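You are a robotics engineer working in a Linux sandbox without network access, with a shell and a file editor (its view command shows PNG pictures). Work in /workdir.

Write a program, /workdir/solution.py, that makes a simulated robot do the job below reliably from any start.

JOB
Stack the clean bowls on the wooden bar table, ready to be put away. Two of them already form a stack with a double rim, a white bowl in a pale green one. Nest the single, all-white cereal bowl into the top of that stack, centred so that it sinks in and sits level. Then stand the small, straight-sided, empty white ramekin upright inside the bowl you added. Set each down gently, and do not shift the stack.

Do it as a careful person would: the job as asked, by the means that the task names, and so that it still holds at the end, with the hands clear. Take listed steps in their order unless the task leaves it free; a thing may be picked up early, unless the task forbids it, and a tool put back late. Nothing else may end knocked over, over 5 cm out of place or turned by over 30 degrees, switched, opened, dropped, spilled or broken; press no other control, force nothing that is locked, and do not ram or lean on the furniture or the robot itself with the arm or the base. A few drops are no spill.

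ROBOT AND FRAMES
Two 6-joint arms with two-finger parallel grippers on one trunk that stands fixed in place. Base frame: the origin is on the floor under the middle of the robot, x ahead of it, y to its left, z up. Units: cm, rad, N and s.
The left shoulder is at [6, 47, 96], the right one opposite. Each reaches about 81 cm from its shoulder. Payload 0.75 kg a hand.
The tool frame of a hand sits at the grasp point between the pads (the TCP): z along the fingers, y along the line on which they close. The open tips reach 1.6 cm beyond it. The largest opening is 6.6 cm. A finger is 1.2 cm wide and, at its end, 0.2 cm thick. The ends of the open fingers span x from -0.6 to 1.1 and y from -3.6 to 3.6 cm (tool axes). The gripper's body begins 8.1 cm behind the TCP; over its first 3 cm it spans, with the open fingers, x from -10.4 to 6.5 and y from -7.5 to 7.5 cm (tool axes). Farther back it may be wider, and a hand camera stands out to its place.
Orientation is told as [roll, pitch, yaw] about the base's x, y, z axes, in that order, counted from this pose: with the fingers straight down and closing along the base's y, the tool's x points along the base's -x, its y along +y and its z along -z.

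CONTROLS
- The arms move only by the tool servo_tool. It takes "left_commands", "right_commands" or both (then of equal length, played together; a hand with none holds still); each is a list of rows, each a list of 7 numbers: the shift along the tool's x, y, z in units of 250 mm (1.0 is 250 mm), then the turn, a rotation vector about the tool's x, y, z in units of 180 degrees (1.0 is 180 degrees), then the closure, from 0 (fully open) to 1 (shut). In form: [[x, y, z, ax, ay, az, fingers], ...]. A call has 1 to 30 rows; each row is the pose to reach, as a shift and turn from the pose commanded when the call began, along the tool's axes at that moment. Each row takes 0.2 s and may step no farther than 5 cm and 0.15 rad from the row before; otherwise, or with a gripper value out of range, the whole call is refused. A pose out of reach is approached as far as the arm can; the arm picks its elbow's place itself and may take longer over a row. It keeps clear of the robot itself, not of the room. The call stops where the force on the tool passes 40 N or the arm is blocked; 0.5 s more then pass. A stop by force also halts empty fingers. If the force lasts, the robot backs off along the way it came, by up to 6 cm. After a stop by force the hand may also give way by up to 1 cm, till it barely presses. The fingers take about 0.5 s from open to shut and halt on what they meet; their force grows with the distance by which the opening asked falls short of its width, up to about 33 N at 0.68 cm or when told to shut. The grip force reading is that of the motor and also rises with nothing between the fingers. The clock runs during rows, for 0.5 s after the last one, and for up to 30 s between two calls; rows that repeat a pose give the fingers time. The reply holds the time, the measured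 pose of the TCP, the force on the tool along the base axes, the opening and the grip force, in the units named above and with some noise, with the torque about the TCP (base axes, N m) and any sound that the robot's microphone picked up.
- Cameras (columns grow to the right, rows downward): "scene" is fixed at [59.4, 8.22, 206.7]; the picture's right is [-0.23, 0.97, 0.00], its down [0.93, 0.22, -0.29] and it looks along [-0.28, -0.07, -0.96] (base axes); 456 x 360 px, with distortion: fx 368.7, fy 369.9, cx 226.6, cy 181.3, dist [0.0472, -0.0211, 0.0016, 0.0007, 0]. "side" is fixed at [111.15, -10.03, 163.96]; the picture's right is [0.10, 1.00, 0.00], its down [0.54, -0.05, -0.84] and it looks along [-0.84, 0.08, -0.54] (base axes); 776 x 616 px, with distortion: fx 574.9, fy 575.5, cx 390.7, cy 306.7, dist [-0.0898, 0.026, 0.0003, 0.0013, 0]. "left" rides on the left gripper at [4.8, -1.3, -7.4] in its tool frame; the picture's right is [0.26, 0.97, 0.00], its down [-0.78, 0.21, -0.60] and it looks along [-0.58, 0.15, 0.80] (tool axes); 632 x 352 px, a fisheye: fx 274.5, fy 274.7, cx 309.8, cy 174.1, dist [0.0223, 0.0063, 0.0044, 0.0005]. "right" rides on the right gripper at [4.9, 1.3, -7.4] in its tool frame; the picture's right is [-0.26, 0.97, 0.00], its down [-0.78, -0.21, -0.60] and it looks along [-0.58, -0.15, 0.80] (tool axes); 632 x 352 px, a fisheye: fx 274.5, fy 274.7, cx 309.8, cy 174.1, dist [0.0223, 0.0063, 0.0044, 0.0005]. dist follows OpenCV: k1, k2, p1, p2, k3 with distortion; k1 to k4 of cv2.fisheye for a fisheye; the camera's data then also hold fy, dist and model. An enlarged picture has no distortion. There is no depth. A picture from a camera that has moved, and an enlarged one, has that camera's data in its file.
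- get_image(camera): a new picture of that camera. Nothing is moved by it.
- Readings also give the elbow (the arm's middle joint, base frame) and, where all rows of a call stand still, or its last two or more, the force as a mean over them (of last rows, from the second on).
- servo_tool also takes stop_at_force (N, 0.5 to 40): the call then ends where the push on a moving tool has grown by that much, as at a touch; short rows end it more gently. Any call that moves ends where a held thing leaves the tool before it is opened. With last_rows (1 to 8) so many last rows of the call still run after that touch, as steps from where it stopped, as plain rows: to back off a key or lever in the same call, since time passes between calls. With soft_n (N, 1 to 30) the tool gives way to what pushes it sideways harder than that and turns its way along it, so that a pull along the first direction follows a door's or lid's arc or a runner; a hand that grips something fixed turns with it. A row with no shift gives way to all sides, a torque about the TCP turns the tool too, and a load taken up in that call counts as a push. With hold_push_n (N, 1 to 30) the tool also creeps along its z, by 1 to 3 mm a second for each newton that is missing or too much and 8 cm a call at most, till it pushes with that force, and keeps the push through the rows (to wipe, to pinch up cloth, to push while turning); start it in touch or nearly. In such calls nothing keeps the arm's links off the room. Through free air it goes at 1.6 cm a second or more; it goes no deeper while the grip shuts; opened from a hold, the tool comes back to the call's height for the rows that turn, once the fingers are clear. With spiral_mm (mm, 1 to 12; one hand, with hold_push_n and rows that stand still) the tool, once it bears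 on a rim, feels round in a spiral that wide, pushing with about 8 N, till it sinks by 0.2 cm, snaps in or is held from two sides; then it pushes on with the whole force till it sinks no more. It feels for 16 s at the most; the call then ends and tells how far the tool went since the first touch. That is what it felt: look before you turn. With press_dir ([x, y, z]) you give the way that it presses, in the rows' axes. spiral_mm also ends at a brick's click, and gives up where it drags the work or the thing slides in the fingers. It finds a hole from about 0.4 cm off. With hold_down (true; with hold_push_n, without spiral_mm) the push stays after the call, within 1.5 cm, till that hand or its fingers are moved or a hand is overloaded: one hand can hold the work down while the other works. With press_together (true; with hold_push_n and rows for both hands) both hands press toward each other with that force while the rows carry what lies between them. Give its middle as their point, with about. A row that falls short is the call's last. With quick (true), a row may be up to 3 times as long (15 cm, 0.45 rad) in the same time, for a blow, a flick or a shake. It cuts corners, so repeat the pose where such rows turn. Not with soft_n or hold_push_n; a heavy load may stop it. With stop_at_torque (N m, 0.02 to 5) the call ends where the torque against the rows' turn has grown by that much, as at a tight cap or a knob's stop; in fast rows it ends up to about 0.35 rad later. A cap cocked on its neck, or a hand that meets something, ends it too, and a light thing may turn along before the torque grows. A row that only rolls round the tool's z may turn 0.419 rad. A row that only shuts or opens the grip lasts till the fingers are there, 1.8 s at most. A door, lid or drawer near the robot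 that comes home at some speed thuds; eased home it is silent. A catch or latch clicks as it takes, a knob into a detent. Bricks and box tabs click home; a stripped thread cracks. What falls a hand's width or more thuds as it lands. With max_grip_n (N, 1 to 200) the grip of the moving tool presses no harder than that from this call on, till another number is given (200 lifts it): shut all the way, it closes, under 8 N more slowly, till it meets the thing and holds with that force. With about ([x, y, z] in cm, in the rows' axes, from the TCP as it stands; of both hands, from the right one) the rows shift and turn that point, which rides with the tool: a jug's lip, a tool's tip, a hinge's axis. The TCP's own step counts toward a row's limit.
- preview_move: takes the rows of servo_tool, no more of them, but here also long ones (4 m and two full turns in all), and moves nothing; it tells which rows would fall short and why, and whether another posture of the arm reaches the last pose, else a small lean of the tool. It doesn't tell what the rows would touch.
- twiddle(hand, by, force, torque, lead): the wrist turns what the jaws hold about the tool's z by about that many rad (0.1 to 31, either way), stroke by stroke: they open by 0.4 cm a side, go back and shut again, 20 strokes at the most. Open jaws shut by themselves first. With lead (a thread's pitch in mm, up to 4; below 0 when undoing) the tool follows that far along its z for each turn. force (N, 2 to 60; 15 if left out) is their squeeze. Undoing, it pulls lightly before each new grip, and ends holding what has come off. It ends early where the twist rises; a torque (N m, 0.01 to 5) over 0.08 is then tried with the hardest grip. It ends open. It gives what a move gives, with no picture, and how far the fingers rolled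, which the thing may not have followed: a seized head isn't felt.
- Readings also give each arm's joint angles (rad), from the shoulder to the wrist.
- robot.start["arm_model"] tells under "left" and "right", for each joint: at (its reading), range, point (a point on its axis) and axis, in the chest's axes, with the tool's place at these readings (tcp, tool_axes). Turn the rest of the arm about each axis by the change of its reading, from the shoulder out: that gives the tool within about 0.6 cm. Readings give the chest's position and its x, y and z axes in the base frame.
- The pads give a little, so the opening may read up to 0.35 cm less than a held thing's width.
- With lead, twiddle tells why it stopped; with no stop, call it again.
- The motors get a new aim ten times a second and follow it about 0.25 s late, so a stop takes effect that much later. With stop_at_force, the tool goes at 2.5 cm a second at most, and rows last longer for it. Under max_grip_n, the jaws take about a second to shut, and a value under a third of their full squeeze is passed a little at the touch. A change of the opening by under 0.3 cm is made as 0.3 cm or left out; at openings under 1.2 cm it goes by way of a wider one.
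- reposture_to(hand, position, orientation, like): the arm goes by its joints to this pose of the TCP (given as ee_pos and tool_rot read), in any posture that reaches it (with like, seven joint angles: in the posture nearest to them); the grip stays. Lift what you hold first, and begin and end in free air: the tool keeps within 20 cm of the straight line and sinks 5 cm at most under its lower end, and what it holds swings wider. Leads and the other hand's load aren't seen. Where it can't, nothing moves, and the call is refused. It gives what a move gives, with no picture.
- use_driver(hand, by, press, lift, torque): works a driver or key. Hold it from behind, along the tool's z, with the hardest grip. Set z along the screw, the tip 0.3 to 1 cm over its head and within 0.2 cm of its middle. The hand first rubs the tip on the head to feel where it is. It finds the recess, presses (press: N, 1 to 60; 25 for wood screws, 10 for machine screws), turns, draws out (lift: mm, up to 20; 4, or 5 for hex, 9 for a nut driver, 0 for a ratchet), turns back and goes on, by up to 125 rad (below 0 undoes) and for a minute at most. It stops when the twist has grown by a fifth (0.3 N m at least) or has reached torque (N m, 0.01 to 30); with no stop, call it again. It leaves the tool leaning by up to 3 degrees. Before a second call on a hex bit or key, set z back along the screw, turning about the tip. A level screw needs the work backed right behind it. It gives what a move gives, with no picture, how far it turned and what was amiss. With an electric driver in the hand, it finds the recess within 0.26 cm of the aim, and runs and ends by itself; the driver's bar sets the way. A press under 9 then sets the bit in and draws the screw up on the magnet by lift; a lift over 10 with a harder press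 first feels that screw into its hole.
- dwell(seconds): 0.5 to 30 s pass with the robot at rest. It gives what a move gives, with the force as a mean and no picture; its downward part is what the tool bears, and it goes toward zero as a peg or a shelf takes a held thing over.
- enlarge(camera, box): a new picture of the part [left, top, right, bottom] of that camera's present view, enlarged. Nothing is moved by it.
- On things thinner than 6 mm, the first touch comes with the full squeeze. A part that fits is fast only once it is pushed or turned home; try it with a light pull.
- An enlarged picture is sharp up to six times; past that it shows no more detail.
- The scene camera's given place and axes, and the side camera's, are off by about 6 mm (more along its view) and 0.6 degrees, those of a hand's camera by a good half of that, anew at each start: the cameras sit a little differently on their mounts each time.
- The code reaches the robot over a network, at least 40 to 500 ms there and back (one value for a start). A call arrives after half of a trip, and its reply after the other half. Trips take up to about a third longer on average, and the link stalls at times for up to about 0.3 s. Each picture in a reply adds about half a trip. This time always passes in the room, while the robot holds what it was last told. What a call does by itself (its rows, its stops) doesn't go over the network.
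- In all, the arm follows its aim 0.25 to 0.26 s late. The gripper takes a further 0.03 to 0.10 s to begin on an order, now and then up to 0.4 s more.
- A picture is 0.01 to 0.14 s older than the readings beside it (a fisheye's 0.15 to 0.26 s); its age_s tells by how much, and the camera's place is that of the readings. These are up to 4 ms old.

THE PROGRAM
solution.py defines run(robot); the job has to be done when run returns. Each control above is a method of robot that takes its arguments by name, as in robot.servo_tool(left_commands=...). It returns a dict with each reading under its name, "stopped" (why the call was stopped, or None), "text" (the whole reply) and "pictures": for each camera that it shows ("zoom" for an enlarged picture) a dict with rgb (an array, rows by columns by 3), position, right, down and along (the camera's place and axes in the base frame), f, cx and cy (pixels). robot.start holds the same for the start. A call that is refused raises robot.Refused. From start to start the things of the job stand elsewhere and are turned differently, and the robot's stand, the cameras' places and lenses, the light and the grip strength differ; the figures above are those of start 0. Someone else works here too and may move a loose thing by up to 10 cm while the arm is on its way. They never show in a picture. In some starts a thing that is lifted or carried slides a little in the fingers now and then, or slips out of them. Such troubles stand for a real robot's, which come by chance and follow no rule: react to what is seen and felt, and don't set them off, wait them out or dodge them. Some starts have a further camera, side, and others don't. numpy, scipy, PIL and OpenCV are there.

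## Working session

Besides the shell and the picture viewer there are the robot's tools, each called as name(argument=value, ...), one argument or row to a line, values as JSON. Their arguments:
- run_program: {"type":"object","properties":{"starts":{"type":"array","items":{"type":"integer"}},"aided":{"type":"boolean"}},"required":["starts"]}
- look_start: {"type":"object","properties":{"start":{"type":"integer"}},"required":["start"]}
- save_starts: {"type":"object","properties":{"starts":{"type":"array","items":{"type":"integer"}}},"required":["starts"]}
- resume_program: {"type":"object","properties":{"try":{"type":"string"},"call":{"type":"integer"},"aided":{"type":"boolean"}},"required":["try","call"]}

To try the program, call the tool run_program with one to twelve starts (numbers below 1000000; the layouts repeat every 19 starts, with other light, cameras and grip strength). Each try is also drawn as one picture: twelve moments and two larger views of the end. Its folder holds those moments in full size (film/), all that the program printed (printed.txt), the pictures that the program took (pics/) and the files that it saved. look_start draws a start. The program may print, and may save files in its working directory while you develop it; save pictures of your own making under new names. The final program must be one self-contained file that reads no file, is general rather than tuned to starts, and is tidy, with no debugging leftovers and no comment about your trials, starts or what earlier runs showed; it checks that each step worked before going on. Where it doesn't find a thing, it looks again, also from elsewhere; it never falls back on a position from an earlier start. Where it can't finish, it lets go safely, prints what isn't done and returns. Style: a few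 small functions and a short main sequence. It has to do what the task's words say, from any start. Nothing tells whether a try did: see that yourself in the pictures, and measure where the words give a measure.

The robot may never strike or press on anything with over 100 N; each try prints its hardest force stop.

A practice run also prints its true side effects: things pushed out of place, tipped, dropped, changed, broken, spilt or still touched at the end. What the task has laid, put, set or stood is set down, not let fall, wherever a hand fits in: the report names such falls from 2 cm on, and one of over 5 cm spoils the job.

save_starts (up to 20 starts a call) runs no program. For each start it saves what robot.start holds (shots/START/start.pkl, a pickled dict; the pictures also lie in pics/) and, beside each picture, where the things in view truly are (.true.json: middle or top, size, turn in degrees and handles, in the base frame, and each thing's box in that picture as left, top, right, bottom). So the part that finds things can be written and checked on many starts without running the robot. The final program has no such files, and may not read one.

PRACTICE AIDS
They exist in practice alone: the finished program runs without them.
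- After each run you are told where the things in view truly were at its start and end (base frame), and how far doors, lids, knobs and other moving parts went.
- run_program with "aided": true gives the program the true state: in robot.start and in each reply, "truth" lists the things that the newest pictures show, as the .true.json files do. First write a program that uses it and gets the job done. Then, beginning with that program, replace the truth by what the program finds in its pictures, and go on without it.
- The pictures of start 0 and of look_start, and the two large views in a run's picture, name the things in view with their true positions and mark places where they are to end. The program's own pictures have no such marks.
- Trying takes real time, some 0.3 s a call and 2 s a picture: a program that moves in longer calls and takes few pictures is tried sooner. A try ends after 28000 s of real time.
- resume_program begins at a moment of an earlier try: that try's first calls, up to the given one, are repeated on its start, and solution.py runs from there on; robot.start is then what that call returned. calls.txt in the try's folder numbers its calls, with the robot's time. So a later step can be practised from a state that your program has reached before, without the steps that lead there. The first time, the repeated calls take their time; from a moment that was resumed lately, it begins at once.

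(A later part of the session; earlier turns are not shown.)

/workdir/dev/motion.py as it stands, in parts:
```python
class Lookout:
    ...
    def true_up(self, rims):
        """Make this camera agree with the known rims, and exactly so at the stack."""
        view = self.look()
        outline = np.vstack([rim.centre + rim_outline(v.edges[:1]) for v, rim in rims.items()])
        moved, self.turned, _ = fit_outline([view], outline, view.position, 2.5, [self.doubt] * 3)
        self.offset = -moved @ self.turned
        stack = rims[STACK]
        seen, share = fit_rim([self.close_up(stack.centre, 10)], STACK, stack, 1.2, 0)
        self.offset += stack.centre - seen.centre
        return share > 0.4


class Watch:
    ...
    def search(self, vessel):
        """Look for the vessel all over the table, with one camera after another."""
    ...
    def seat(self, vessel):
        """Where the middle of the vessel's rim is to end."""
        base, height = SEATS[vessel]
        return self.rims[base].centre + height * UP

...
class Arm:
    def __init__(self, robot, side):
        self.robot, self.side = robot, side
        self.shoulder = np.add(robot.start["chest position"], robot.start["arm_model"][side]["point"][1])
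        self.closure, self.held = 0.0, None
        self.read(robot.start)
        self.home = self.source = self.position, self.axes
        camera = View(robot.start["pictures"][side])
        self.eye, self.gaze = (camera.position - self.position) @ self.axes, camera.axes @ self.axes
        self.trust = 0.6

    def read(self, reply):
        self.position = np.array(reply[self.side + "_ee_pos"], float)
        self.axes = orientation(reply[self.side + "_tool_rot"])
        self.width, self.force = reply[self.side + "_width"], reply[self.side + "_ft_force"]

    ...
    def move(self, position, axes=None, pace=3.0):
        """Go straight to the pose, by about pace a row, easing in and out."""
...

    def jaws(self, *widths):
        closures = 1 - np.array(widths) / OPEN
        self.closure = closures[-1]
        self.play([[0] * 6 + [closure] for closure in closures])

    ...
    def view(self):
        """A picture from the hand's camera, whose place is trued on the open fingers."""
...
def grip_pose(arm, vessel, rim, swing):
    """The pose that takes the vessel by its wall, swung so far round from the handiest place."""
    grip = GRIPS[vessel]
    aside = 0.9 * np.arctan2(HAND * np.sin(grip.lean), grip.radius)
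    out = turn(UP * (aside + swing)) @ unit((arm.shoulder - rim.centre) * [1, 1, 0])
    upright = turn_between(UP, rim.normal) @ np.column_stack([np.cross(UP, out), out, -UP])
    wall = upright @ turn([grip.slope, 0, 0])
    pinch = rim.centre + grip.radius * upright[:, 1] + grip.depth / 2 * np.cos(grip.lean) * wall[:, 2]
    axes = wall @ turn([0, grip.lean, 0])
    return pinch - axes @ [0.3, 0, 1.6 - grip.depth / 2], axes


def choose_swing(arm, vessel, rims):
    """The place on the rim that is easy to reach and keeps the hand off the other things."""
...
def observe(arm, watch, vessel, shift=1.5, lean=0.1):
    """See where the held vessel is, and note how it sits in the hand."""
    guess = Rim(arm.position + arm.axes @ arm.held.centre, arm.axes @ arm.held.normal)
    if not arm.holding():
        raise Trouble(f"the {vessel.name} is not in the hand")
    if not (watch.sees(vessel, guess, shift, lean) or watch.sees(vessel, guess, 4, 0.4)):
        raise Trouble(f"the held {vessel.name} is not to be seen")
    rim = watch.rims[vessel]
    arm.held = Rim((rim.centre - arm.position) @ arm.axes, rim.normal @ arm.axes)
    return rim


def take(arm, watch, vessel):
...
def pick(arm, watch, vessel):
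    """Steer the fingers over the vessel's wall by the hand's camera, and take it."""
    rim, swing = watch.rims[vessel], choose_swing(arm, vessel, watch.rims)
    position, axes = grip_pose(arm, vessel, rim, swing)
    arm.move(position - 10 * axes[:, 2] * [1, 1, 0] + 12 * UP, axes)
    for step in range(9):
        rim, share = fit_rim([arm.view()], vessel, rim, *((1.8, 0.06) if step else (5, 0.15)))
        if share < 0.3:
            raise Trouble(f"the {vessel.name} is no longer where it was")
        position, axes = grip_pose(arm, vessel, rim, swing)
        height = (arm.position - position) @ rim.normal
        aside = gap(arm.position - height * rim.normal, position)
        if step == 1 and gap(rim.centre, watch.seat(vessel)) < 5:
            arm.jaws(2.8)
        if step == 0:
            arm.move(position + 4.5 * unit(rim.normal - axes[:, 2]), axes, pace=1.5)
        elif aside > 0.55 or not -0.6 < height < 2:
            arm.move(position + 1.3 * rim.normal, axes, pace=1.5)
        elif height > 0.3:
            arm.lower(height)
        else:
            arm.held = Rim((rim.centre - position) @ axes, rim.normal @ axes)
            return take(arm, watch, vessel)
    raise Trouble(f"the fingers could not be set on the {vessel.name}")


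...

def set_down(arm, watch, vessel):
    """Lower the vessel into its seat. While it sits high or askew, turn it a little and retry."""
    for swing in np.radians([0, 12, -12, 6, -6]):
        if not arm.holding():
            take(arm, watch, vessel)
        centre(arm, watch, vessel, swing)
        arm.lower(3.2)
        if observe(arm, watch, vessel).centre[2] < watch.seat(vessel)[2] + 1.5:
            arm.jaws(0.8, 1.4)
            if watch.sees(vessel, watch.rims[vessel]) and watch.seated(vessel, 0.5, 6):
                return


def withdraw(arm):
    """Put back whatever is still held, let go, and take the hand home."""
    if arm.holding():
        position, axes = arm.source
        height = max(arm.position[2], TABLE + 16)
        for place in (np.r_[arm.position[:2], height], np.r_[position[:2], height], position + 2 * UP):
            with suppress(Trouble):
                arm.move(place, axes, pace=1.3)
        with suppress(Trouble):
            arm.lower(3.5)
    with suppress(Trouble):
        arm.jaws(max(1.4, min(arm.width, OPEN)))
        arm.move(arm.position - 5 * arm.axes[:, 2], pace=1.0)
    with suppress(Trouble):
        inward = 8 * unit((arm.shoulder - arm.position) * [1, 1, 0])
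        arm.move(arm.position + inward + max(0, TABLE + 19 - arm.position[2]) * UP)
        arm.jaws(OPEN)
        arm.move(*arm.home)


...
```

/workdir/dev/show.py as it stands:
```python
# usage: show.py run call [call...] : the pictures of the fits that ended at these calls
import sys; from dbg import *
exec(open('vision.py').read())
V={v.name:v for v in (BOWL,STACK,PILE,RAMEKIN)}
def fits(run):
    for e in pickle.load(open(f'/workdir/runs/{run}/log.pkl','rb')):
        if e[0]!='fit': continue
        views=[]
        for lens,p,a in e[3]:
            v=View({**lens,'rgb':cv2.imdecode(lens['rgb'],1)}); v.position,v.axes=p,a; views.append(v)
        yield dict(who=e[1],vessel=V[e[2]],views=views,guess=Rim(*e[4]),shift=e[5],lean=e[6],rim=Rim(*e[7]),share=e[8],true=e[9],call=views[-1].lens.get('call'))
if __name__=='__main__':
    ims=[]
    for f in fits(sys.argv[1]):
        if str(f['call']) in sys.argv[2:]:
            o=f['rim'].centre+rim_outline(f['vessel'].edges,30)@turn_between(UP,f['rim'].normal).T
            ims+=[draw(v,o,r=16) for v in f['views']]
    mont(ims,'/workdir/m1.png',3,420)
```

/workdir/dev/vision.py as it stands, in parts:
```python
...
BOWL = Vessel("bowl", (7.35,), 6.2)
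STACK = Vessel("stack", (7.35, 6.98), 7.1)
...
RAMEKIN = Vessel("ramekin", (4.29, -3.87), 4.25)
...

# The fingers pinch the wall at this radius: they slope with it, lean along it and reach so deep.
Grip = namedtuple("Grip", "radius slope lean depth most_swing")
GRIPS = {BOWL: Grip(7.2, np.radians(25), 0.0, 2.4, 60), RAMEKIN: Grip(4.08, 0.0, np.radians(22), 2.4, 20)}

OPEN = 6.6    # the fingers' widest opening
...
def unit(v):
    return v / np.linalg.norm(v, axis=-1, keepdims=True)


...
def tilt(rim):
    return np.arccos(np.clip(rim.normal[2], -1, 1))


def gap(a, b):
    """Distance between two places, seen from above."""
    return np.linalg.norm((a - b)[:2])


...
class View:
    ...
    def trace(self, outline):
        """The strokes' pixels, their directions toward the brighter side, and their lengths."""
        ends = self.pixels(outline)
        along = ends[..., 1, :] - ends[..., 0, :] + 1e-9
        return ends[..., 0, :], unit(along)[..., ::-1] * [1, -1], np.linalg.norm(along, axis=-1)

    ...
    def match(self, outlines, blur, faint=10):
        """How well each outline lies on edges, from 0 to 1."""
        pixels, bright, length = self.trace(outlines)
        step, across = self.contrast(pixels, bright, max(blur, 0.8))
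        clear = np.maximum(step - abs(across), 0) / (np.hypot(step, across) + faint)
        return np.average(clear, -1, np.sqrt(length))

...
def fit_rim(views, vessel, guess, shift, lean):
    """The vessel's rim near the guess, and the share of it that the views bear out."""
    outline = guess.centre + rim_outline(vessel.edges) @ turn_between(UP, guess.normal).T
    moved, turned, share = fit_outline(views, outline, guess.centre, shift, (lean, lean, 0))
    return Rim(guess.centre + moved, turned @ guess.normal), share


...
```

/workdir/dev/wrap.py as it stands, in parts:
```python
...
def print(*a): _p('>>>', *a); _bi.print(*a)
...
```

View /workdir/m1.png

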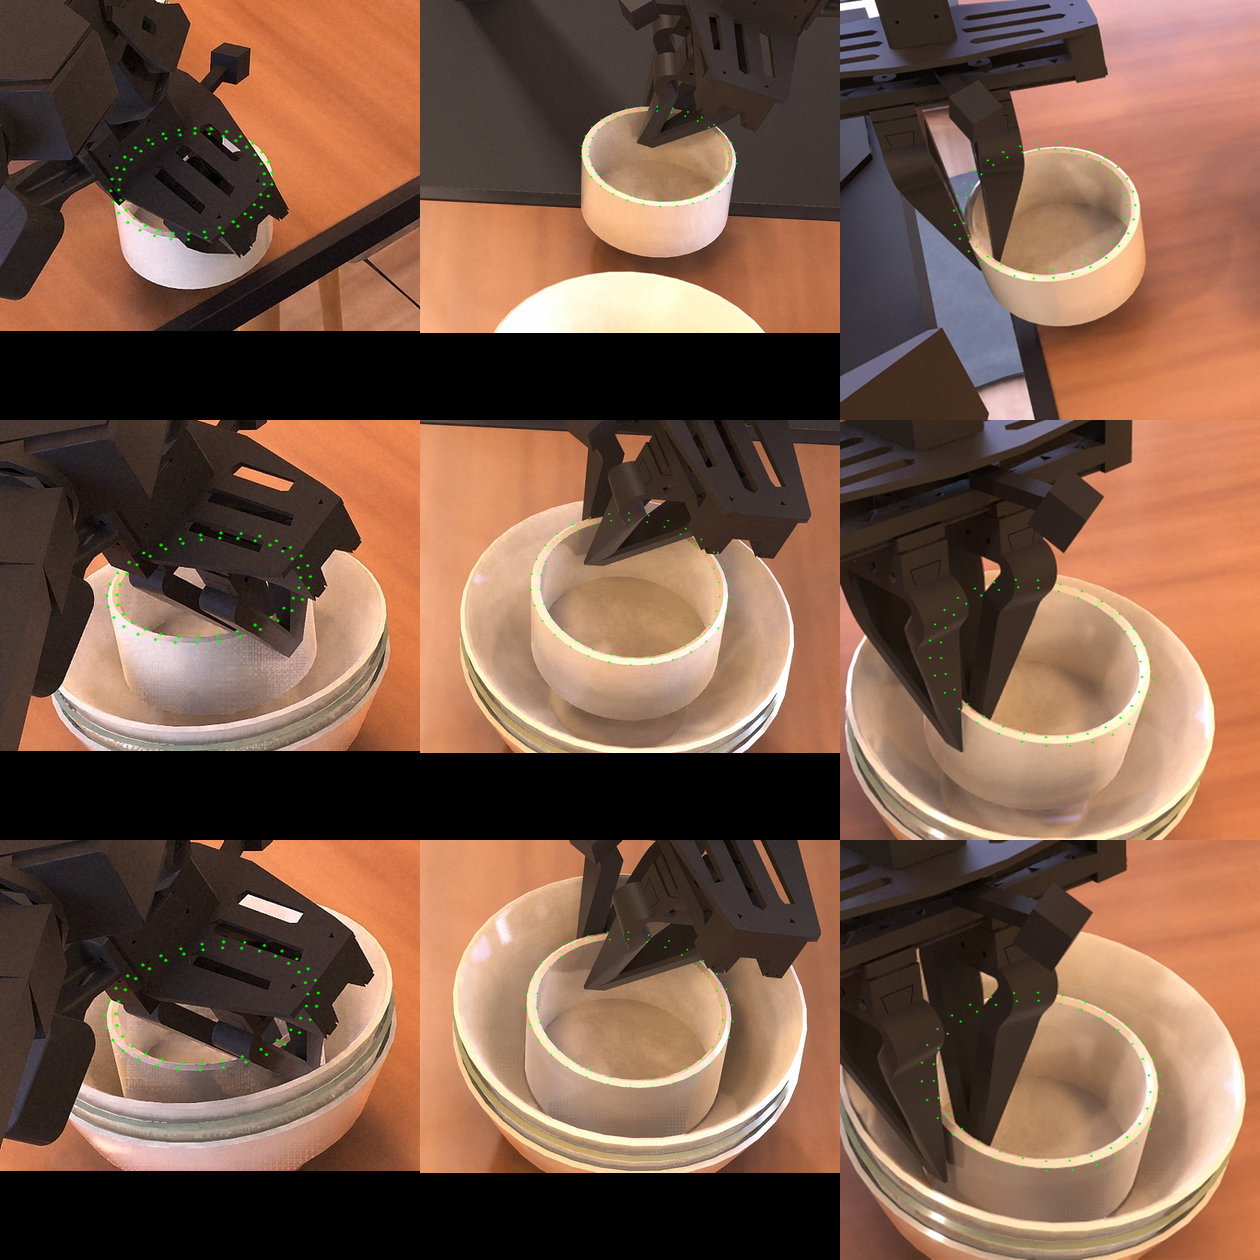

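```bash
cd /workdir/dev; cat > q4.py <<'E'
from show import *
for run in sys.argv[1:]:
    print(run); ref=None
    for f in fits(run):
        if len(f['views'])<3 or not f['true'] or f['share']<0.25: continue
        if f['who']=='centre' and f['vessel'] is BOWL and f['call']%3: continue
        out=[]
        for sel in ([0,1,2],[0,2],[2],[0],[1]):
            rim,share=fit_rim([f['views'][i] for i in sel],f['vessel'],f['guess'],f['shift'],f['lean'])
            mid=rim.centre-rim.normal*(2.12 if f['vessel'] is RAMEKIN else 3.1)
            e=mid-f['true']['centre']
            if ref is None and f['vessel'] is STACK: ref=e
            out.append((e,share,np.degrees(tilt(rim))))
        if ref is not None and abs(out[0][0]-ref).max()<3: print(f"{f['who']:8} {f['vessel'].name[:7]:7} {f['call']:3} t{f['true']['tilt']:2}",' | '.join(f"{(e-ref)[0]:5.2f} {(e-ref)[1]:5.2f} {(e-ref)[2]:5.2f} s{s:.2f} t{t:2.0f}" for e,s,t in out))
E
time python3 q4.py 012_start11 012_start13
```

```text
012_start11
carry    stack    55 t 0  0.00  0.00  0.00 s0.41 t 0 | -0.02 -0.01 -0.03 s0.44 t 0 |  0.27  0.65 -0.59 s0.54 t 2 |  0.07 -0.04 -0.08 s0.56 t 0 | -0.38  0.05 -0.32 s0.44 t 1
centre   bowl     63 t 1 -0.00 -0.03 -0.08 s0.57 t 1 | -0.00 -0.03 -0.07 s0.43 t 0 |  0.22  0.53 -0.61 s0.87 t 2 | -0.02  0.04  0.02 s0.45 t 1 | -0.29  0.01 -0.38 s0.92 t 1
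set_down bowl     76 t 1  0.01  0.05 -0.02 s0.56 t 1 | -0.11  0.09  0.04 s0.48 t 1 |  0.25  0.69 -0.58 s0.87 t 2 |  0.18 -0.04 -0.14 s0.46 t 1 | -0.31  0.05 -0.36 s0.92 t 1
set_down bowl     80 t 3  0.03  0.01 -0.03 s0.59 t 2 | -0.10  0.05  0.04 s0.50 t 3 |  0.28  0.64 -0.61 s0.86 t 3 |  0.23 -0.10 -0.17 s0.47 t 3 | -0.30  0.02 -0.37 s0.93 t 2
take     bowl     85 t 2 -0.00 -0.01 -0.02 s0.56 t 2 | -0.10  0.03  0.01 s0.47 t 2 |  0.19  0.56 -0.51 s0.88 t 2 | -0.26 -0.44 -0.92 s0.35 t14 | -0.31  0.00 -0.33 s0.91 t 2
centre   bowl     93 t 1 -0.04  0.01 -0.04 s0.50 t 1 | -0.17  0.08  0.00 s0.37 t 1 |  0.16  0.58 -0.55 s0.88 t 1 |  0.08 -0.05 -0.09 s0.28 t 1 | -0.36  0.02 -0.36 s0.93 t 1
centre   bowl    105 t 0 -0.01  0.03 -0.06 s0.50 t 0 | -0.07  0.08 -0.04 s0.38 t 1 |  0.20  0.62 -0.56 s0.88 t 1 | -0.26  0.20  0.18 s0.28 t 0 | -0.30  0.04 -0.36 s0.93 t 0
set_down bowl    122 t 3  0.02  0.06  0.04 s0.51 t 3 | -0.11  0.12  0.09 s0.38 t 3 |  0.27  0.69 -0.53 s0.86 t 3 | -0.78  0.35  0.45 s0.27 t 4 | -0.32  0.06 -0.32 s0.92 t 2
set_down bowl    126 t 3  0.02  0.05  0.03 s0.55 t 2 | -0.09  0.10  0.06 s0.42 t 3 |  0.26  0.61 -0.49 s0.88 t 3 |  0.18 -0.06 -0.12 s0.28 t 3 | -0.32  0.06 -0.32 s0.92 t 2
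take     bowl    131 t 2 -0.02  0.01 -0.08 s0.52 t 2 | -0.12  0.08 -0.09 s0.40 t 3 |  0.15  0.56 -0.54 s0.88 t 2 | -3.51 -1.31 -4.56 s0.25 t17 | -0.30  0.01 -0.37 s0.90 t 2
centre   bowl    135 t 1  0.01 -0.00 -0.02 s0.59 t 1 | -0.01  0.01  0.00 s0.53 t 1 |  0.22  0.61 -0.54 s0.90 t 0 |  0.43 -0.22 -0.32 s0.57 t 1 | -0.27 -0.00 -0.30 s0.91 t 1
set_down bowl    153 t 2 -0.05  0.09  0.04 s0.62 t 2 | -0.09  0.10  0.06 s0.55 t 2 |  0.18  0.70 -0.52 s0.89 t 3 |  1.08 -0.64 -1.14 s0.47 t 6 | -0.39  0.10 -0.30 s0.91 t 2
set_down bowl    157 t 2  0.02  0.01 -0.02 s0.62 t 2 |  0.01  0.02 -0.00 s0.54 t 2 |  0.27  0.65 -0.61 s0.90 t 3 |  0.11 -0.03 -0.08 s0.55 t 2 | -0.31  0.02 -0.36 s0.93 t 1
take     bowl    162 t 1 -0.03  0.03 -0.06 s0.61 t 1 | -0.08  0.04 -0.03 s0.54 t 1 |  0.15  0.62 -0.56 s0.88 t 2 |  0.21 -0.09 -0.22 s0.57 t 1 | -0.31  0.04 -0.35 s0.91 t 0
centre   bowl    174 t 4 -0.03  0.01 -0.02 s0.58 t 4 | -0.19  0.07  0.07 s0.50 t 4 |  0.20  0.61 -0.57 s0.90 t 4 | -0.12  0.09  0.10 s0.39 t 4 | -0.36  0.02 -0.37 s0.93 t 5
locate   bowl    191 t 0 -0.05  0.08 -0.02 s0.85 t 0 | -0.05  0.08 -0.01 s0.83 t 0 |  0.21  0.70 -0.59 s0.99 t 1 |  0.25 -0.08 -0.26 s1.00 t 0 | -0.39  0.09 -0.38 s0.97 t 1
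take     ramekin 208 t 1  0.05  0.03  0.22 s0.34 t 1 |  0.51  1.64 -1.86 s0.33 t 4 |  0.37  0.70 -0.86 s0.76 t 3 | -0.67  0.22 -1.63 s0.23 t11 | -0.52  0.07 -0.25 s0.75 t 1
carry    ramekin 212 t 1 -0.19 -0.02 -0.10 s0.36 t 1 |  0.05 -0.05 -0.27 s0.39 t 1 |  0.21  0.57 -0.84 s0.74 t 2 | -0.95  0.27 -1.91 s0.23 t 9 | -0.38 -0.01 -0.25 s0.74 t 0
carry    ramekin 216 t 1 -0.09  0.10 -0.01 s0.32 t 1 | -0.18  0.18 -0.01 s0.39 t 1 |  0.26  0.82 -0.62 s0.64 t 2 | -0.24  0.35 -0.10 s0.23 t 6 | -0.44  0.07 -0.40 s0.62 t 0
carry    stack o 219 t 0 -0.05  0.06 -0.03 s0.62 t 0 | -0.05  0.06 -0.03 s0.62 t 0 |  0.21  0.69 -0.57 s0.75 t 1 |  0.19 -0.06 -0.22 s0.79 t 0 | -0.39  0.09 -0.37 s0.74 t 1
centre   ramekin 223 t 1 -0.11  0.07  0.12 s0.34 t 2 | -0.28  0.09  0.25 s0.39 t 1 |  0.25  0.81 -0.57 s0.60 t 1 | -1.16  0.65  0.64 s0.23 t 6 | -0.53  0.05 -0.39 s0.67 t 2
centre   ramekin 227 t 1 -0.10  0.13  0.14 s0.36 t 2 | -0.22  0.13  0.25 s0.39 t 1 |  0.28  0.83 -0.54 s0.60 t 1 |  0.05  0.38 -1.75 s0.27 t 8 | -0.50  0.10 -0.34 s0.67 t 2
set_down ramekin 250 t 2 -0.11  0.10  0.15 s0.35 t 1 | -0.23  0.07  0.27 s0.43 t 2 |  0.24  0.75 -0.53 s0.61 t 2 | -1.66  0.99 -1.53 s0.35 t11 | -0.56  0.08 -0.40 s0.69 t 1
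set_down ramekin 254 t 1 -0.09  0.09  0.14 s0.36 t 1 | -0.24  0.07  0.28 s0.43 t 1 |  0.27  0.83 -0.60 s0.62 t 2 |  1.07 -0.41 -0.89 s0.32 t 1 | -0.60  0.08 -0.46 s0.71 t 1
locate   ramekin 262 t 1 -0.08  0.07  0.13 s0.75 t 1 | -0.17  0.09  0.19 s0.73 t 1 |  0.27  0.81 -0.58 s0.99 t 2 |  0.41 -0.19 -0.26 s0.99 t 1 | -0.54  0.09 -0.38 s0.99 t 1
012_start13
carry    stack    56 t 0  0.00  0.00  0.00 s0.40 t 0 |  0.01 -0.03 -0.01 s0.43 t 1 |  0.12  0.14 -0.18 s0.51 t 1 |  0.20  0.14 -0.14 s0.43 t 1 |  0.02  0.14 -0.10 s0.49 t 0
centre   bowl     60 t 0 -0.02 -0.01  0.04 s0.66 t 0 | -0.07  0.01 -0.00 s0.68 t 0 |  0.01  0.19 -0.18 s0.90 t 1 |  0.05  0.04  0.17 s0.83 t 0 |  0.02  0.11 -0.07 s0.91 t 1
set_down bowl     79 t 1 -0.01 -0.06  0.01 s0.74 t 2 | -0.01 -0.06 -0.01 s0.75 t 2 |  0.10  0.15 -0.23 s0.90 t 3 |  0.09 -0.01  0.19 s0.86 t 2 |  0.01  0.03 -0.08 s0.93 t 1
set_down bowl     83 t 3  0.03 -0.06  0.00 s0.73 t 3 |  0.03 -0.06 -0.01 s0.80 t 4 |  0.12  0.10 -0.19 s0.89 t 4 |  0.11 -0.01  0.17 s0.84 t 3 |  0.04  0.05 -0.10 s0.90 t 3
take     bowl     88 t 2 -0.00 -0.06 -0.00 s0.71 t 2 | -0.04 -0.05 -0.04 s0.75 t 3 |  0.05  0.12 -0.21 s0.89 t 3 |  0.03 -0.05  0.03 s0.80 t 3 |  0.03  0.04 -0.10 s0.93 t 2
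centre   bowl     96 t 1 -0.00 -0.06  0.04 s0.75 t 1 | -0.02 -0.05  0.02 s0.78 t 1 |  0.08  0.13 -0.18 s0.88 t 1 |  0.09 -0.00  0.22 s0.90 t 1 |  0.02  0.05 -0.07 s0.91 t 1
centre   bowl    108 t 1  0.01 -0.03  0.06 s0.74 t 1 |  0.00 -0.02  0.03 s0.82 t 0 |  0.08  0.11 -0.11 s0.91 t 1 |  0.11  0.03  0.24 s0.86 t 1 |  0.03  0.06 -0.03 s0.90 t 1
set_down bowl    124 t 1 -0.04 -0.00  0.04 s0.78 t 1 | -0.04 -0.00  0.03 s0.83 t 2 |  0.05  0.15 -0.14 s0.89 t 2 |  0.05  0.05  0.21 s0.92 t 1 | -0.02  0.10 -0.06 s0.90 t 1
set_down bowl    128 t 3  0.01 -0.07 -0.04 s0.75 t 3 |  0.01 -0.07 -0.05 s0.78 t 4 |  0.12  0.14 -0.28 s0.88 t 4 |  0.10 -0.03  0.10 s0.90 t 3 |  0.03  0.03 -0.15 s0.89 t 3
take     bowl    133 t 4 -0.05 -0.08  0.04 s0.67 t 4 | -0.10 -0.06 -0.00 s0.75 t 4 | -0.02  0.11 -0.17 s0.89 t 4 |  0.04 -0.03  0.22 s0.86 t 4 | -0.01  0.02 -0.05 s0.91 t 4
centre   bowl    141 t 0 -0.00 -0.06 -0.07 s0.73 t 0 | -0.01 -0.05 -0.11 s0.75 t 1 |  0.07  0.10 -0.27 s0.92 t 1 |  0.10 -0.00  0.11 s0.79 t 1 |  0.02  0.02 -0.15 s0.92 t 0
set_down bowl    156 t 2 -0.02 -0.01 -0.02 s0.73 t 3 | -0.02 -0.01 -0.03 s0.75 t 3 |  0.09  0.18 -0.25 s0.88 t 3 |  0.05  0.03  0.12 s0.82 t 3 | -0.01  0.09 -0.12 s0.92 t 2
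set_down bowl    160 t 3  0.00  0.01  0.04 s0.72 t 3 |  0.00  0.01  0.03 s0.76 t 3 |  0.11  0.19 -0.17 s0.87 t 4 |  0.07  0.06  0.19 s0.81 t 3 |  0.02  0.11 -0.06 s0.91 t 2
take     bowl    165 t 1 -0.02 -0.06  0.05 s0.69 t 1 | -0.06 -0.05  0.01 s0.72 t 2 |  0.04  0.15 -0.18 s0.90 t 2 |  0.03 -0.04  0.13 s0.79 t 2 |  0.02  0.06 -0.06 s0.92 t 1
centre   bowl    177 t 1 -0.00 -0.04  0.05 s0.74 t 1 | -0.01 -0.04  0.04 s0.78 t 0 |  0.08  0.13 -0.14 s0.89 t 1 |  0.08  0.00  0.19 s0.85 t 1 |  0.01  0.05 -0.05 s0.91 t 1
set_down bowl    193 t 0 -0.02  0.03 -0.02 s0.78 t 1 | -0.02  0.03 -0.03 s0.83 t 1 |  0.07  0.18 -0.21 s0.90 t 2 |  0.06  0.07  0.14 s0.93 t 1 | -0.01  0.13 -0.12 s0.91 t 0
set_down bowl    197 t 3 -0.02 -0.03 -0.02 s0.76 t 3 | -0.02 -0.03 -0.03 s0.80 t 3 |  0.08  0.16 -0.24 s0.88 t 4 |  0.05  0.01  0.13 s0.91 t 3 | -0.01  0.08 -0.12 s0.91 t 3
take     bowl    202 t 2 -0.02  0.03  0.03 s0.72 t 2 | -0.06  0.04 -0.01 s0.75 t 3 |  0.02  0.19 -0.16 s0.89 t 3 |  0.06  0.06  0.15 s0.88 t 3 |  0.01  0.12 -0.06 s0.88 t 2
centre   bowl    210 t 0 -0.02 -0.05  0.03 s0.68 t 0 | -0.04 -0.04  0.01 s0.75 t 1 |  0.05  0.13 -0.17 s0.88 t 1 |  0.05 -0.01  0.18 s0.82 t 1 |  0.01  0.06 -0.07 s0.93 t 0
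set_down bowl    226 t 1 -0.01 -0.02  0.01 s0.76 t 2 | -0.01 -0.02  0.00 s0.76 t 2 |  0.10  0.16 -0.20 s0.89 t 3 |  0.05  0.02  0.13 s0.82 t 2 | -0.00  0.07 -0.08 s0.92 t 1
set_down bowl    230 t 3  0.01 -0.02 -0.01 s0.72 t 3 |  0.02 -0.02 -0.01 s0.72 t 4 |  0.13  0.20 -0.26 s0.86 t 4 |  0.09  0.03  0.15 s0.82 t 3 |  0.03  0.09 -0.13 s0.90 t 3
locate   bowl    238 t 1  0.02 -0.02 -0.03 s0.89 t 1 |  0.02 -0.02 -0.04 s0.91 t 2 |  0.13  0.16 -0.24 s0.97 t 2 |  0.12  0.04  0.17 s1.00 t 1 |  0.03  0.07 -0.12 s0.99 t 1
take     ramekin 258 t 1  0.10 -0.01 -0.01 s0.40 t 1 |  0.10 -0.00 -0.01 s0.57 t 1 |  0.19  0.22 -0.35 s0.73 t 0 | -0.04  0.05 -0.09 s0.66 t 0 | -1.41 -1.64 -1.75 s0.12 t11
carry    ramekin 262 t 1 -0.03 -0.03 -0.13 s0.47 t 1 | -0.03 -0.04 -0.14 s0.67 t 1 |  0.09  0.30 -0.54 s0.72 t 0 | -0.04 -0.02 -0.14 s0.69 t 1 |  0.16  0.32 -0.21 s0.54 t 1
carry    ramekin 266 t 8  0.00 -0.01  0.17 s0.35 t 8 | -0.11  0.02  0.09 s0.50 t 8 |  0.10  0.42 -0.29 s0.65 t 9 | -0.12 -0.01  0.02 s0.69 t 8 |  0.31  0.93 -0.85 s0.73 t 8
carry    stack o 269 t 1  0.01 -0.03 -0.03 s0.57 t 1 |  0.02 -0.04 -0.06 s0.62 t 2 |  0.12  0.14 -0.23 s0.68 t 2 |  0.07  0.02  0.13 s0.70 t 1 |  0.03  0.07 -0.12 s0.73 t 1
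centre   ramekin 273 t 3 -0.13  0.03  0.09 s0.37 t 2 | -0.11  0.02  0.07 s0.49 t 3 |  0.10  0.36 -0.29 s0.57 t 4 | -0.08  0.02  0.08 s0.65 t 3 |  0.08  0.36 -0.27 s0.71 t 3
centre   ramekin 277 t 0 -0.07  0.02  0.09 s0.41 t 1 | -0.13  0.05  0.08 s0.50 t 0 |  0.10  0.38 -0.32 s0.61 t 1 | -0.08  0.05  0.10 s0.66 t 1 |  0.02  0.30 -0.21 s0.70 t 0
centre   ramekin 281 t 0 -0.06 -0.00  0.10 s0.46 t 0 | -0.06 -0.01  0.09 s0.60 t 0 |  0.14  0.25 -0.24 s0.61 t 1 | -0.04 -0.02  0.07 s0.66 t 0 |  0.08  0.27 -0.21 s0.71 t 0
set_down ramekin 290 t 1 -0.04  0.01  0.12 s0.53 t 0 | -0.06  0.03  0.13 s0.59 t 0 |  0.15  0.30 -0.23 s0.62 t 1 | -0.05  0.01  0.07 s0.67 t 1 |  0.06  0.32 -0.24 s0.70 t 1
set_down ramekin 294 t 3 -0.04 -0.03  0.20 s0.53 t 3 | -0.05 -0.02  0.19 s0.56 t 3 |  0.18  0.27 -0.19 s0.59 t 4 | -0.05 -0.04  0.13 s0.67 t 3 |  0.06  0.32 -0.21 s0.72 t 3
locate   ramekin 302 t 3 -0.03 -0.04  0.19 s0.82 t 3 | -0.02 -0.04  0.20 s0.84 t 4 |  0.15  0.27 -0.17 s0.99 t 4 | -0.05 -0.04  0.13 s0.98 t 4 |  0.04  0.23 -0.10 s0.99 t 3
real	2m23.865s
user	2m22.829s
sys	0m4.484s
```

```bash
cd /workdir/dev; python3 - <<'E'
v=open('vision.py').read()
v=v.replace('''# The fingers pinch the wall at this radius: they slope with it, lean along it and reach so deep.
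Grip = namedtuple("Grip", "radius slope lean depth most_swing")
GRIPS = {BOWL: Grip(7.2, np.radians(25), 0.0, 2.4, 60), RAMEKIN: Grip(4.08, 0.0, np.radians(22), 2.4, 20)}
''','''# The fingers pinch the wall at this radius, sloping with it and leaning along it. They reach
# deep for carrying; beside a nested vessel there is room for a shallow grip only.
Grip = namedtuple("Grip", "radius slope lean most_swing")
GRIPS = {BOWL: Grip(7.2, np.radians(25), 0.0, 60), RAMEKIN: Grip(4.08, 0.0, np.radians(22), 20)}
DEEP, SHALLOW = 2.3, 1.5
''')
open('vision.py','w').write(v)
m=open('motion.py').read()
def rep(a,b):
    global m
    assert m.count(a)==1,(a,m.count(a)); m=m.replace(a,b)
rep('''        self.offset += stack.centre - seen.centre
''','''        miss, ray = stack.centre - seen.centre, unit(stack.centre - view.position)
        self.offset += miss - (miss @ ray) * ray
''')
rep("self.closure, self.held = 0.0, None","self.closure, self.held, self.depth = 0.0, None, DEEP")
rep('''    def jaws(self, *widths):''','''    def creep(self, shift):
        """Go a short way in small steps, each making up for what the joints' friction withheld."""
        goal = self.position + shift
        for _ in range(10):
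            left = np.linalg.norm(goal - self.position)
            if left < 0.25:
                return
            self.move(self.position + (goal - self.position) * min(1, 0.6 / left))

    def jaws(self, *widths):''')
rep("grip.depth / 2 * np.cos(grip.lean)","arm.depth / 2 * np.cos(grip.lean)")
rep("1.6 - grip.depth / 2]","1.6 - arm.depth / 2]")
rep('''    rim, swing = watch.rims[vessel], choose_swing(arm, vessel, watch.rims)
''','''    rim = watch.rims[vessel]
    nested = gap(rim.centre, watch.seat(vessel)) < 5
    arm.depth = SHALLOW if nested else DEEP
    swing = 0.0 if nested else choose_swing(arm, vessel, watch.rims)
''')
rep('''        if step == 1 and gap(rim.centre, watch.seat(vessel)) < 5:
            arm.jaws(2.8)''','''        if step == 1 and nested:
            arm.jaws(2.4)''')
rep('''            arm.move(position + 1.3 * rim.normal, axes, pace=1.5)
''','''            arm.move(position + 1.3 * rim.normal, axes, pace=1.5)
''')
rep('''def set_down(arm, watch, vessel):''','''def let_go(arm):
    """Ease the grip, draw the fingers back to the top of the wall and open them there."""
    arm.jaws(arm.width + 0.45)
    arm.creep((SHALLOW - arm.depth) * arm.axes[:, 2])
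    arm.depth = SHALLOW
    arm.jaws(1.8)


def set_down(arm, watch, vessel):''')
rep("            arm.jaws(0.8, 1.4)\n","            let_go(arm)\n")
rep("[0, 12, -12, 6, -6]","[0, 12, -12, -6, 6]")
rep('''        arm.jaws(max(1.4, min(arm.width, OPEN)))
        arm.move(arm.position - 5 * arm.axes[:, 2], pace=1.0)
''','''        arm.jaws(max(1.8, min(arm.width, OPEN)))
        arm.creep(-1.5 * arm.axes[:, 2])
        arm.move(arm.position - 3.5 * arm.axes[:, 2], pace=1.0)
''')
open('motion.py','w').write(m)
E
cat > summ.py <<'E'
# usage: summ.py prefix : short account of each try
import sys,glob,re,pickle,numpy as np
for d in sorted(glob.glob(f'/workdir/runs/{sys.argv[1]}_start*'),key=lambda s:int(s.split('start')[-1])):
    try: L=open(d+'/trace.txt').read().split('\n')
    except FileNotFoundError: print(d,'no trace'); continue
    print('==',d.split('/')[-1],[l.split()[1] for l in L if l.startswith('#')][-1], 'grip',max(float(x) for x in re.findall(r' g([\d.]+) ','\n'.join(L))))
    last=''; prev=None
    for l in L:
        if l.startswith('#'): last=' '.join(l.split()[:3])
        if l.startswith('>>>') and 'is nested in' not in l: print('  ',last,l[:95])
        m=re.match(r'  fit\[(\w+)\] (.+?) (\S+)#(\d+) c\[(.*?)\] n\[(.*?)\] dg(\S+) share (\S+)',l)
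        if m and m[1] in('set_down','locate','take'):
            c=np.array(m[5].split(),float); n=np.degrees(np.linalg.norm(np.array(m[6].split(),float)))
            t=re.search(r'true (\[.*?\]) (t\S+) (y\S+)',l); s=re.search(r'sage (.*)',l)
            if m[1]=='take' and n<9: continue
            print(f'     {m[1][:3]} {m[2][:4]} #{m[4]} z{c[2]:.2f} t{n:.0f} s{m[8]}',*(t.groups() if t else ''),s[1] if s else '')
E
cat vision.py motion.py wrap.py > ../solution.py; python3 -c "import ast;ast.parse(open('/workdir/solution.py').read())"
```

```text
(no output)
```

run_program(
  starts=[13,1,4],
  aided=true,
)

```text
start 13: the program ran to its end; ended at 240 s after 191 calls; force stops 0; side effects: none; picture: runs/013_start13/film.png
truly, at the start (base frame, cm): cereal bowl middle [32.6, -16.3, 103.1], turned 98.0 degrees; pantry bowl top [46.0, 7.0, 100.5], turned 90.0 degrees; ramekin middle [31.6, 4.4, 102.1], turned -177.0 degrees; sage bowl middle [46.0, 7.0, 104.0], turned 90.0 degrees
truly, at the end (base frame, cm): cereal bowl middle [46.0, 7.0, 105.1], turned 126.0 degrees; pantry bowl top [46.0, 7.0, 100.5], turned 90.0 degrees; ramekin middle [46.0, 6.9, 105.5], turned -146.0 degrees
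Looking again: a move was stopped: stopped in row 6 (left hand): the held thing left the tool; the commanded pose is now the measured one.
The bowl is nested in the stack, and the ramekin stands in it.

start 1: the program ran to its end; ended at 196 s after 158 calls; force stops 0; side effects: none; picture: runs/013_start1/film.png
truly, at the start (base frame, cm): cereal bowl middle [50.0, -3.0, 103.1], turned 90.0 degrees; pantry bowl top [56.0, 17.0, 100.5], turned 90.0 degrees; ramekin middle [40.5, 11.0, 102.1], turned -17.0 degrees; sage bowl middle [56.0, 17.0, 104.0], turned 90.0 degrees; cereal bowl middle [56.0, 17.0, 103.1], turned 90.0 degrees
truly, at the end (base frame, cm): cereal bowl middle [55.8, 17.1, 105.1], turned 91.0 degrees; pantry bowl top [55.8, 17.1, 100.5], turned 91.0 degrees; ramekin middle [55.9, 17.1, 105.5], turned -1.0 degrees; sage bowl middle [55.8, 17.1, 104.1], turned 91.0 degrees; cereal bowl middle [55.8, 17.1, 103.1], turned 91.0 degrees
The bowl is nested in the stack, and the ramekin stands in it.

start 4: the program ran to its end; ended at 309 s after 301 calls; force stops 0; side effects: none; picture: runs/013_start4/film.png
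truly, at the start (base frame, cm): cereal bowl middle [40.0, -13.0, 103.1], turned 90.0 degrees; pantry bowl top [46.0, 7.0, 100.5], turned 90.0 degrees; ramekin middle [30.4, 3.6, 102.1], turned -171.0 degrees; sage bowl middle [46.0, 7.0, 104.0], turned 90.0 degrees; cereal bowl middle [46.0, 7.0, 103.1], turned 90.0 degrees
truly, at the end (base frame, cm): cereal bowl middle [46.1, 7.0, 105.1], turned 90.0 degrees; pantry bowl top [46.1, 7.0, 100.5], turned 90.0 degrees; ramekin middle [46.2, 7.0, 105.5], turned -155.0 degrees; sage bowl middle [46.1, 7.0, 104.1], turned 90.0 degrees
The bowl is nested in the stack, and the ramekin stands in it.
```

```bash
cd /workdir/dev; python3 summ.py 013
```

```text
== 013_start1 t196.1 grip 28.9
     set bowl #64 z109.09 t1 s0.76 [56.0, 16.9, 105.9] t0 y92.0 [56.0, 17.0, 104.1] y90.0
     set bowl #78 z108.32 t1 s0.70 [55.8, 17.1, 105.2] t1 y91.0 [55.8, 17.1, 104.1] y91.0
     loc bowl #90 z108.32 t1 s0.96 [55.8, 17.1, 105.2] t1 y91.0 [55.8, 17.1, 104.1] y91.0
     set rame #137 z108.00 t1 s0.45 [55.9, 17.0, 105.7] t1 y0.0 [55.8, 17.1, 104.1] y91.0
     set rame #144 z107.88 t2 s0.46 [55.9, 17.1, 105.5] t2 y-1.0 [55.8, 17.1, 104.1] y91.0
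     loc rame #157 z107.86 t2 s0.91 [55.9, 17.1, 105.5] t2 y-1.0 [55.8, 17.1, 104.1] y91.0
== 013_start4 t308.8 grip 32.6
     tak bowl #30 z108.92 t11 s0.64 [40.3, -12.9, 105.8] t11 y92.0 
     set bowl #69 z109.07 t2 s0.52 [46.1, 6.9, 105.9] t1 y77.0 [46.0, 7.0, 104.1] y90.0
     set bowl #77 z109.06 t3 s0.54 [45.5, 7.5, 105.9] t3 y76.0 [45.5, 7.3, 104.1] y89.0
     set bowl #105 z108.63 t2 s0.62 [46.2, 6.8, 105.5] t2 y89.0 [46.0, 7.0, 104.1] y89.0
     set bowl #110 z108.63 t1 s0.59 [45.8, 7.2, 105.5] t2 y89.0 [45.7, 7.3, 104.1] y88.0
     set bowl #135 z108.94 t1 s0.58 [46.1, 6.8, 105.8] t1 y63.0 [46.1, 6.9, 104.1] y89.0
     set bowl #140 z108.91 t2 s0.59 [46.1, 6.8, 105.7] t1 y63.0 [46.1, 6.9, 104.1] y89.0
     set bowl #176 z109.02 t1 s0.50 [46.1, 6.8, 105.9] t1 y70.0 [46.1, 6.9, 104.1] y90.0
     set bowl #181 z109.03 t2 s0.56 [46.1, 6.8, 105.9] t1 y70.0 [46.1, 6.9, 104.1] y90.0
     set bowl #222 z108.78 t1 s0.53 [46.0, 6.9, 105.6] t1 y82.0 [46.1, 7.0, 104.1] y89.0
     set bowl #227 z108.71 t1 s0.59 [46.0, 6.9, 105.6] t1 y83.0 [46.1, 7.0, 104.1] y89.0
     loc bowl #239 z108.70 t1 s0.74 [46.0, 6.9, 105.6] t1 y83.0 [46.1, 7.0, 104.1] y89.0
     set rame #282 z109.08 t3 s0.32 [46.3, 6.9, 106.8] t3 y-155.0 [46.1, 7.0, 104.1] y89.0
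     set rame #289 z107.75 t5 s0.43 [46.2, 7.0, 105.5] t4 y-155.0 [46.1, 7.0, 104.1] y90.0
     loc rame #300 z107.76 t4 s0.76 [46.2, 7.0, 105.5] t4 y-155.0 [46.1, 7.0, 104.1] y90.0
== 013_start13 t240.1 grip 33.8
     set bowl #65 z108.79 t2 s0.60 [45.9, 7.0, 105.7] t1 y119.0 [46.0, 7.0, 104.1] y90.0
     set bowl #72 z108.13 t1 s0.64 [46.0, 7.0, 105.1] t0 y126.0 [46.0, 7.0, 104.1] y90.0
     loc bowl #83 z108.14 t1 s0.68 [46.0, 7.0, 105.1] t0 y126.0 
   #102 t124.7 carry >>> Looking again: a move was stopped: stopped in row 6 (left hand): the held thing left the to
     loc rame #113 z110.19 t25 s0.10 [26.5, 4.4, 102.1] t1 y-173.0 
     set rame #171 z107.86 t1 s0.41 [46.0, 6.8, 105.6] t2 y-146.0 [46.0, 7.0, 104.1] y90.0
     set rame #179 z107.72 t1 s0.43 [46.0, 6.9, 105.5] t1 y-146.0 [46.0, 7.0, 104.1] y90.0
     loc rame #190 z107.69 t2 s0.57 [46.0, 6.9, 105.5] t1 y-146.0 
```

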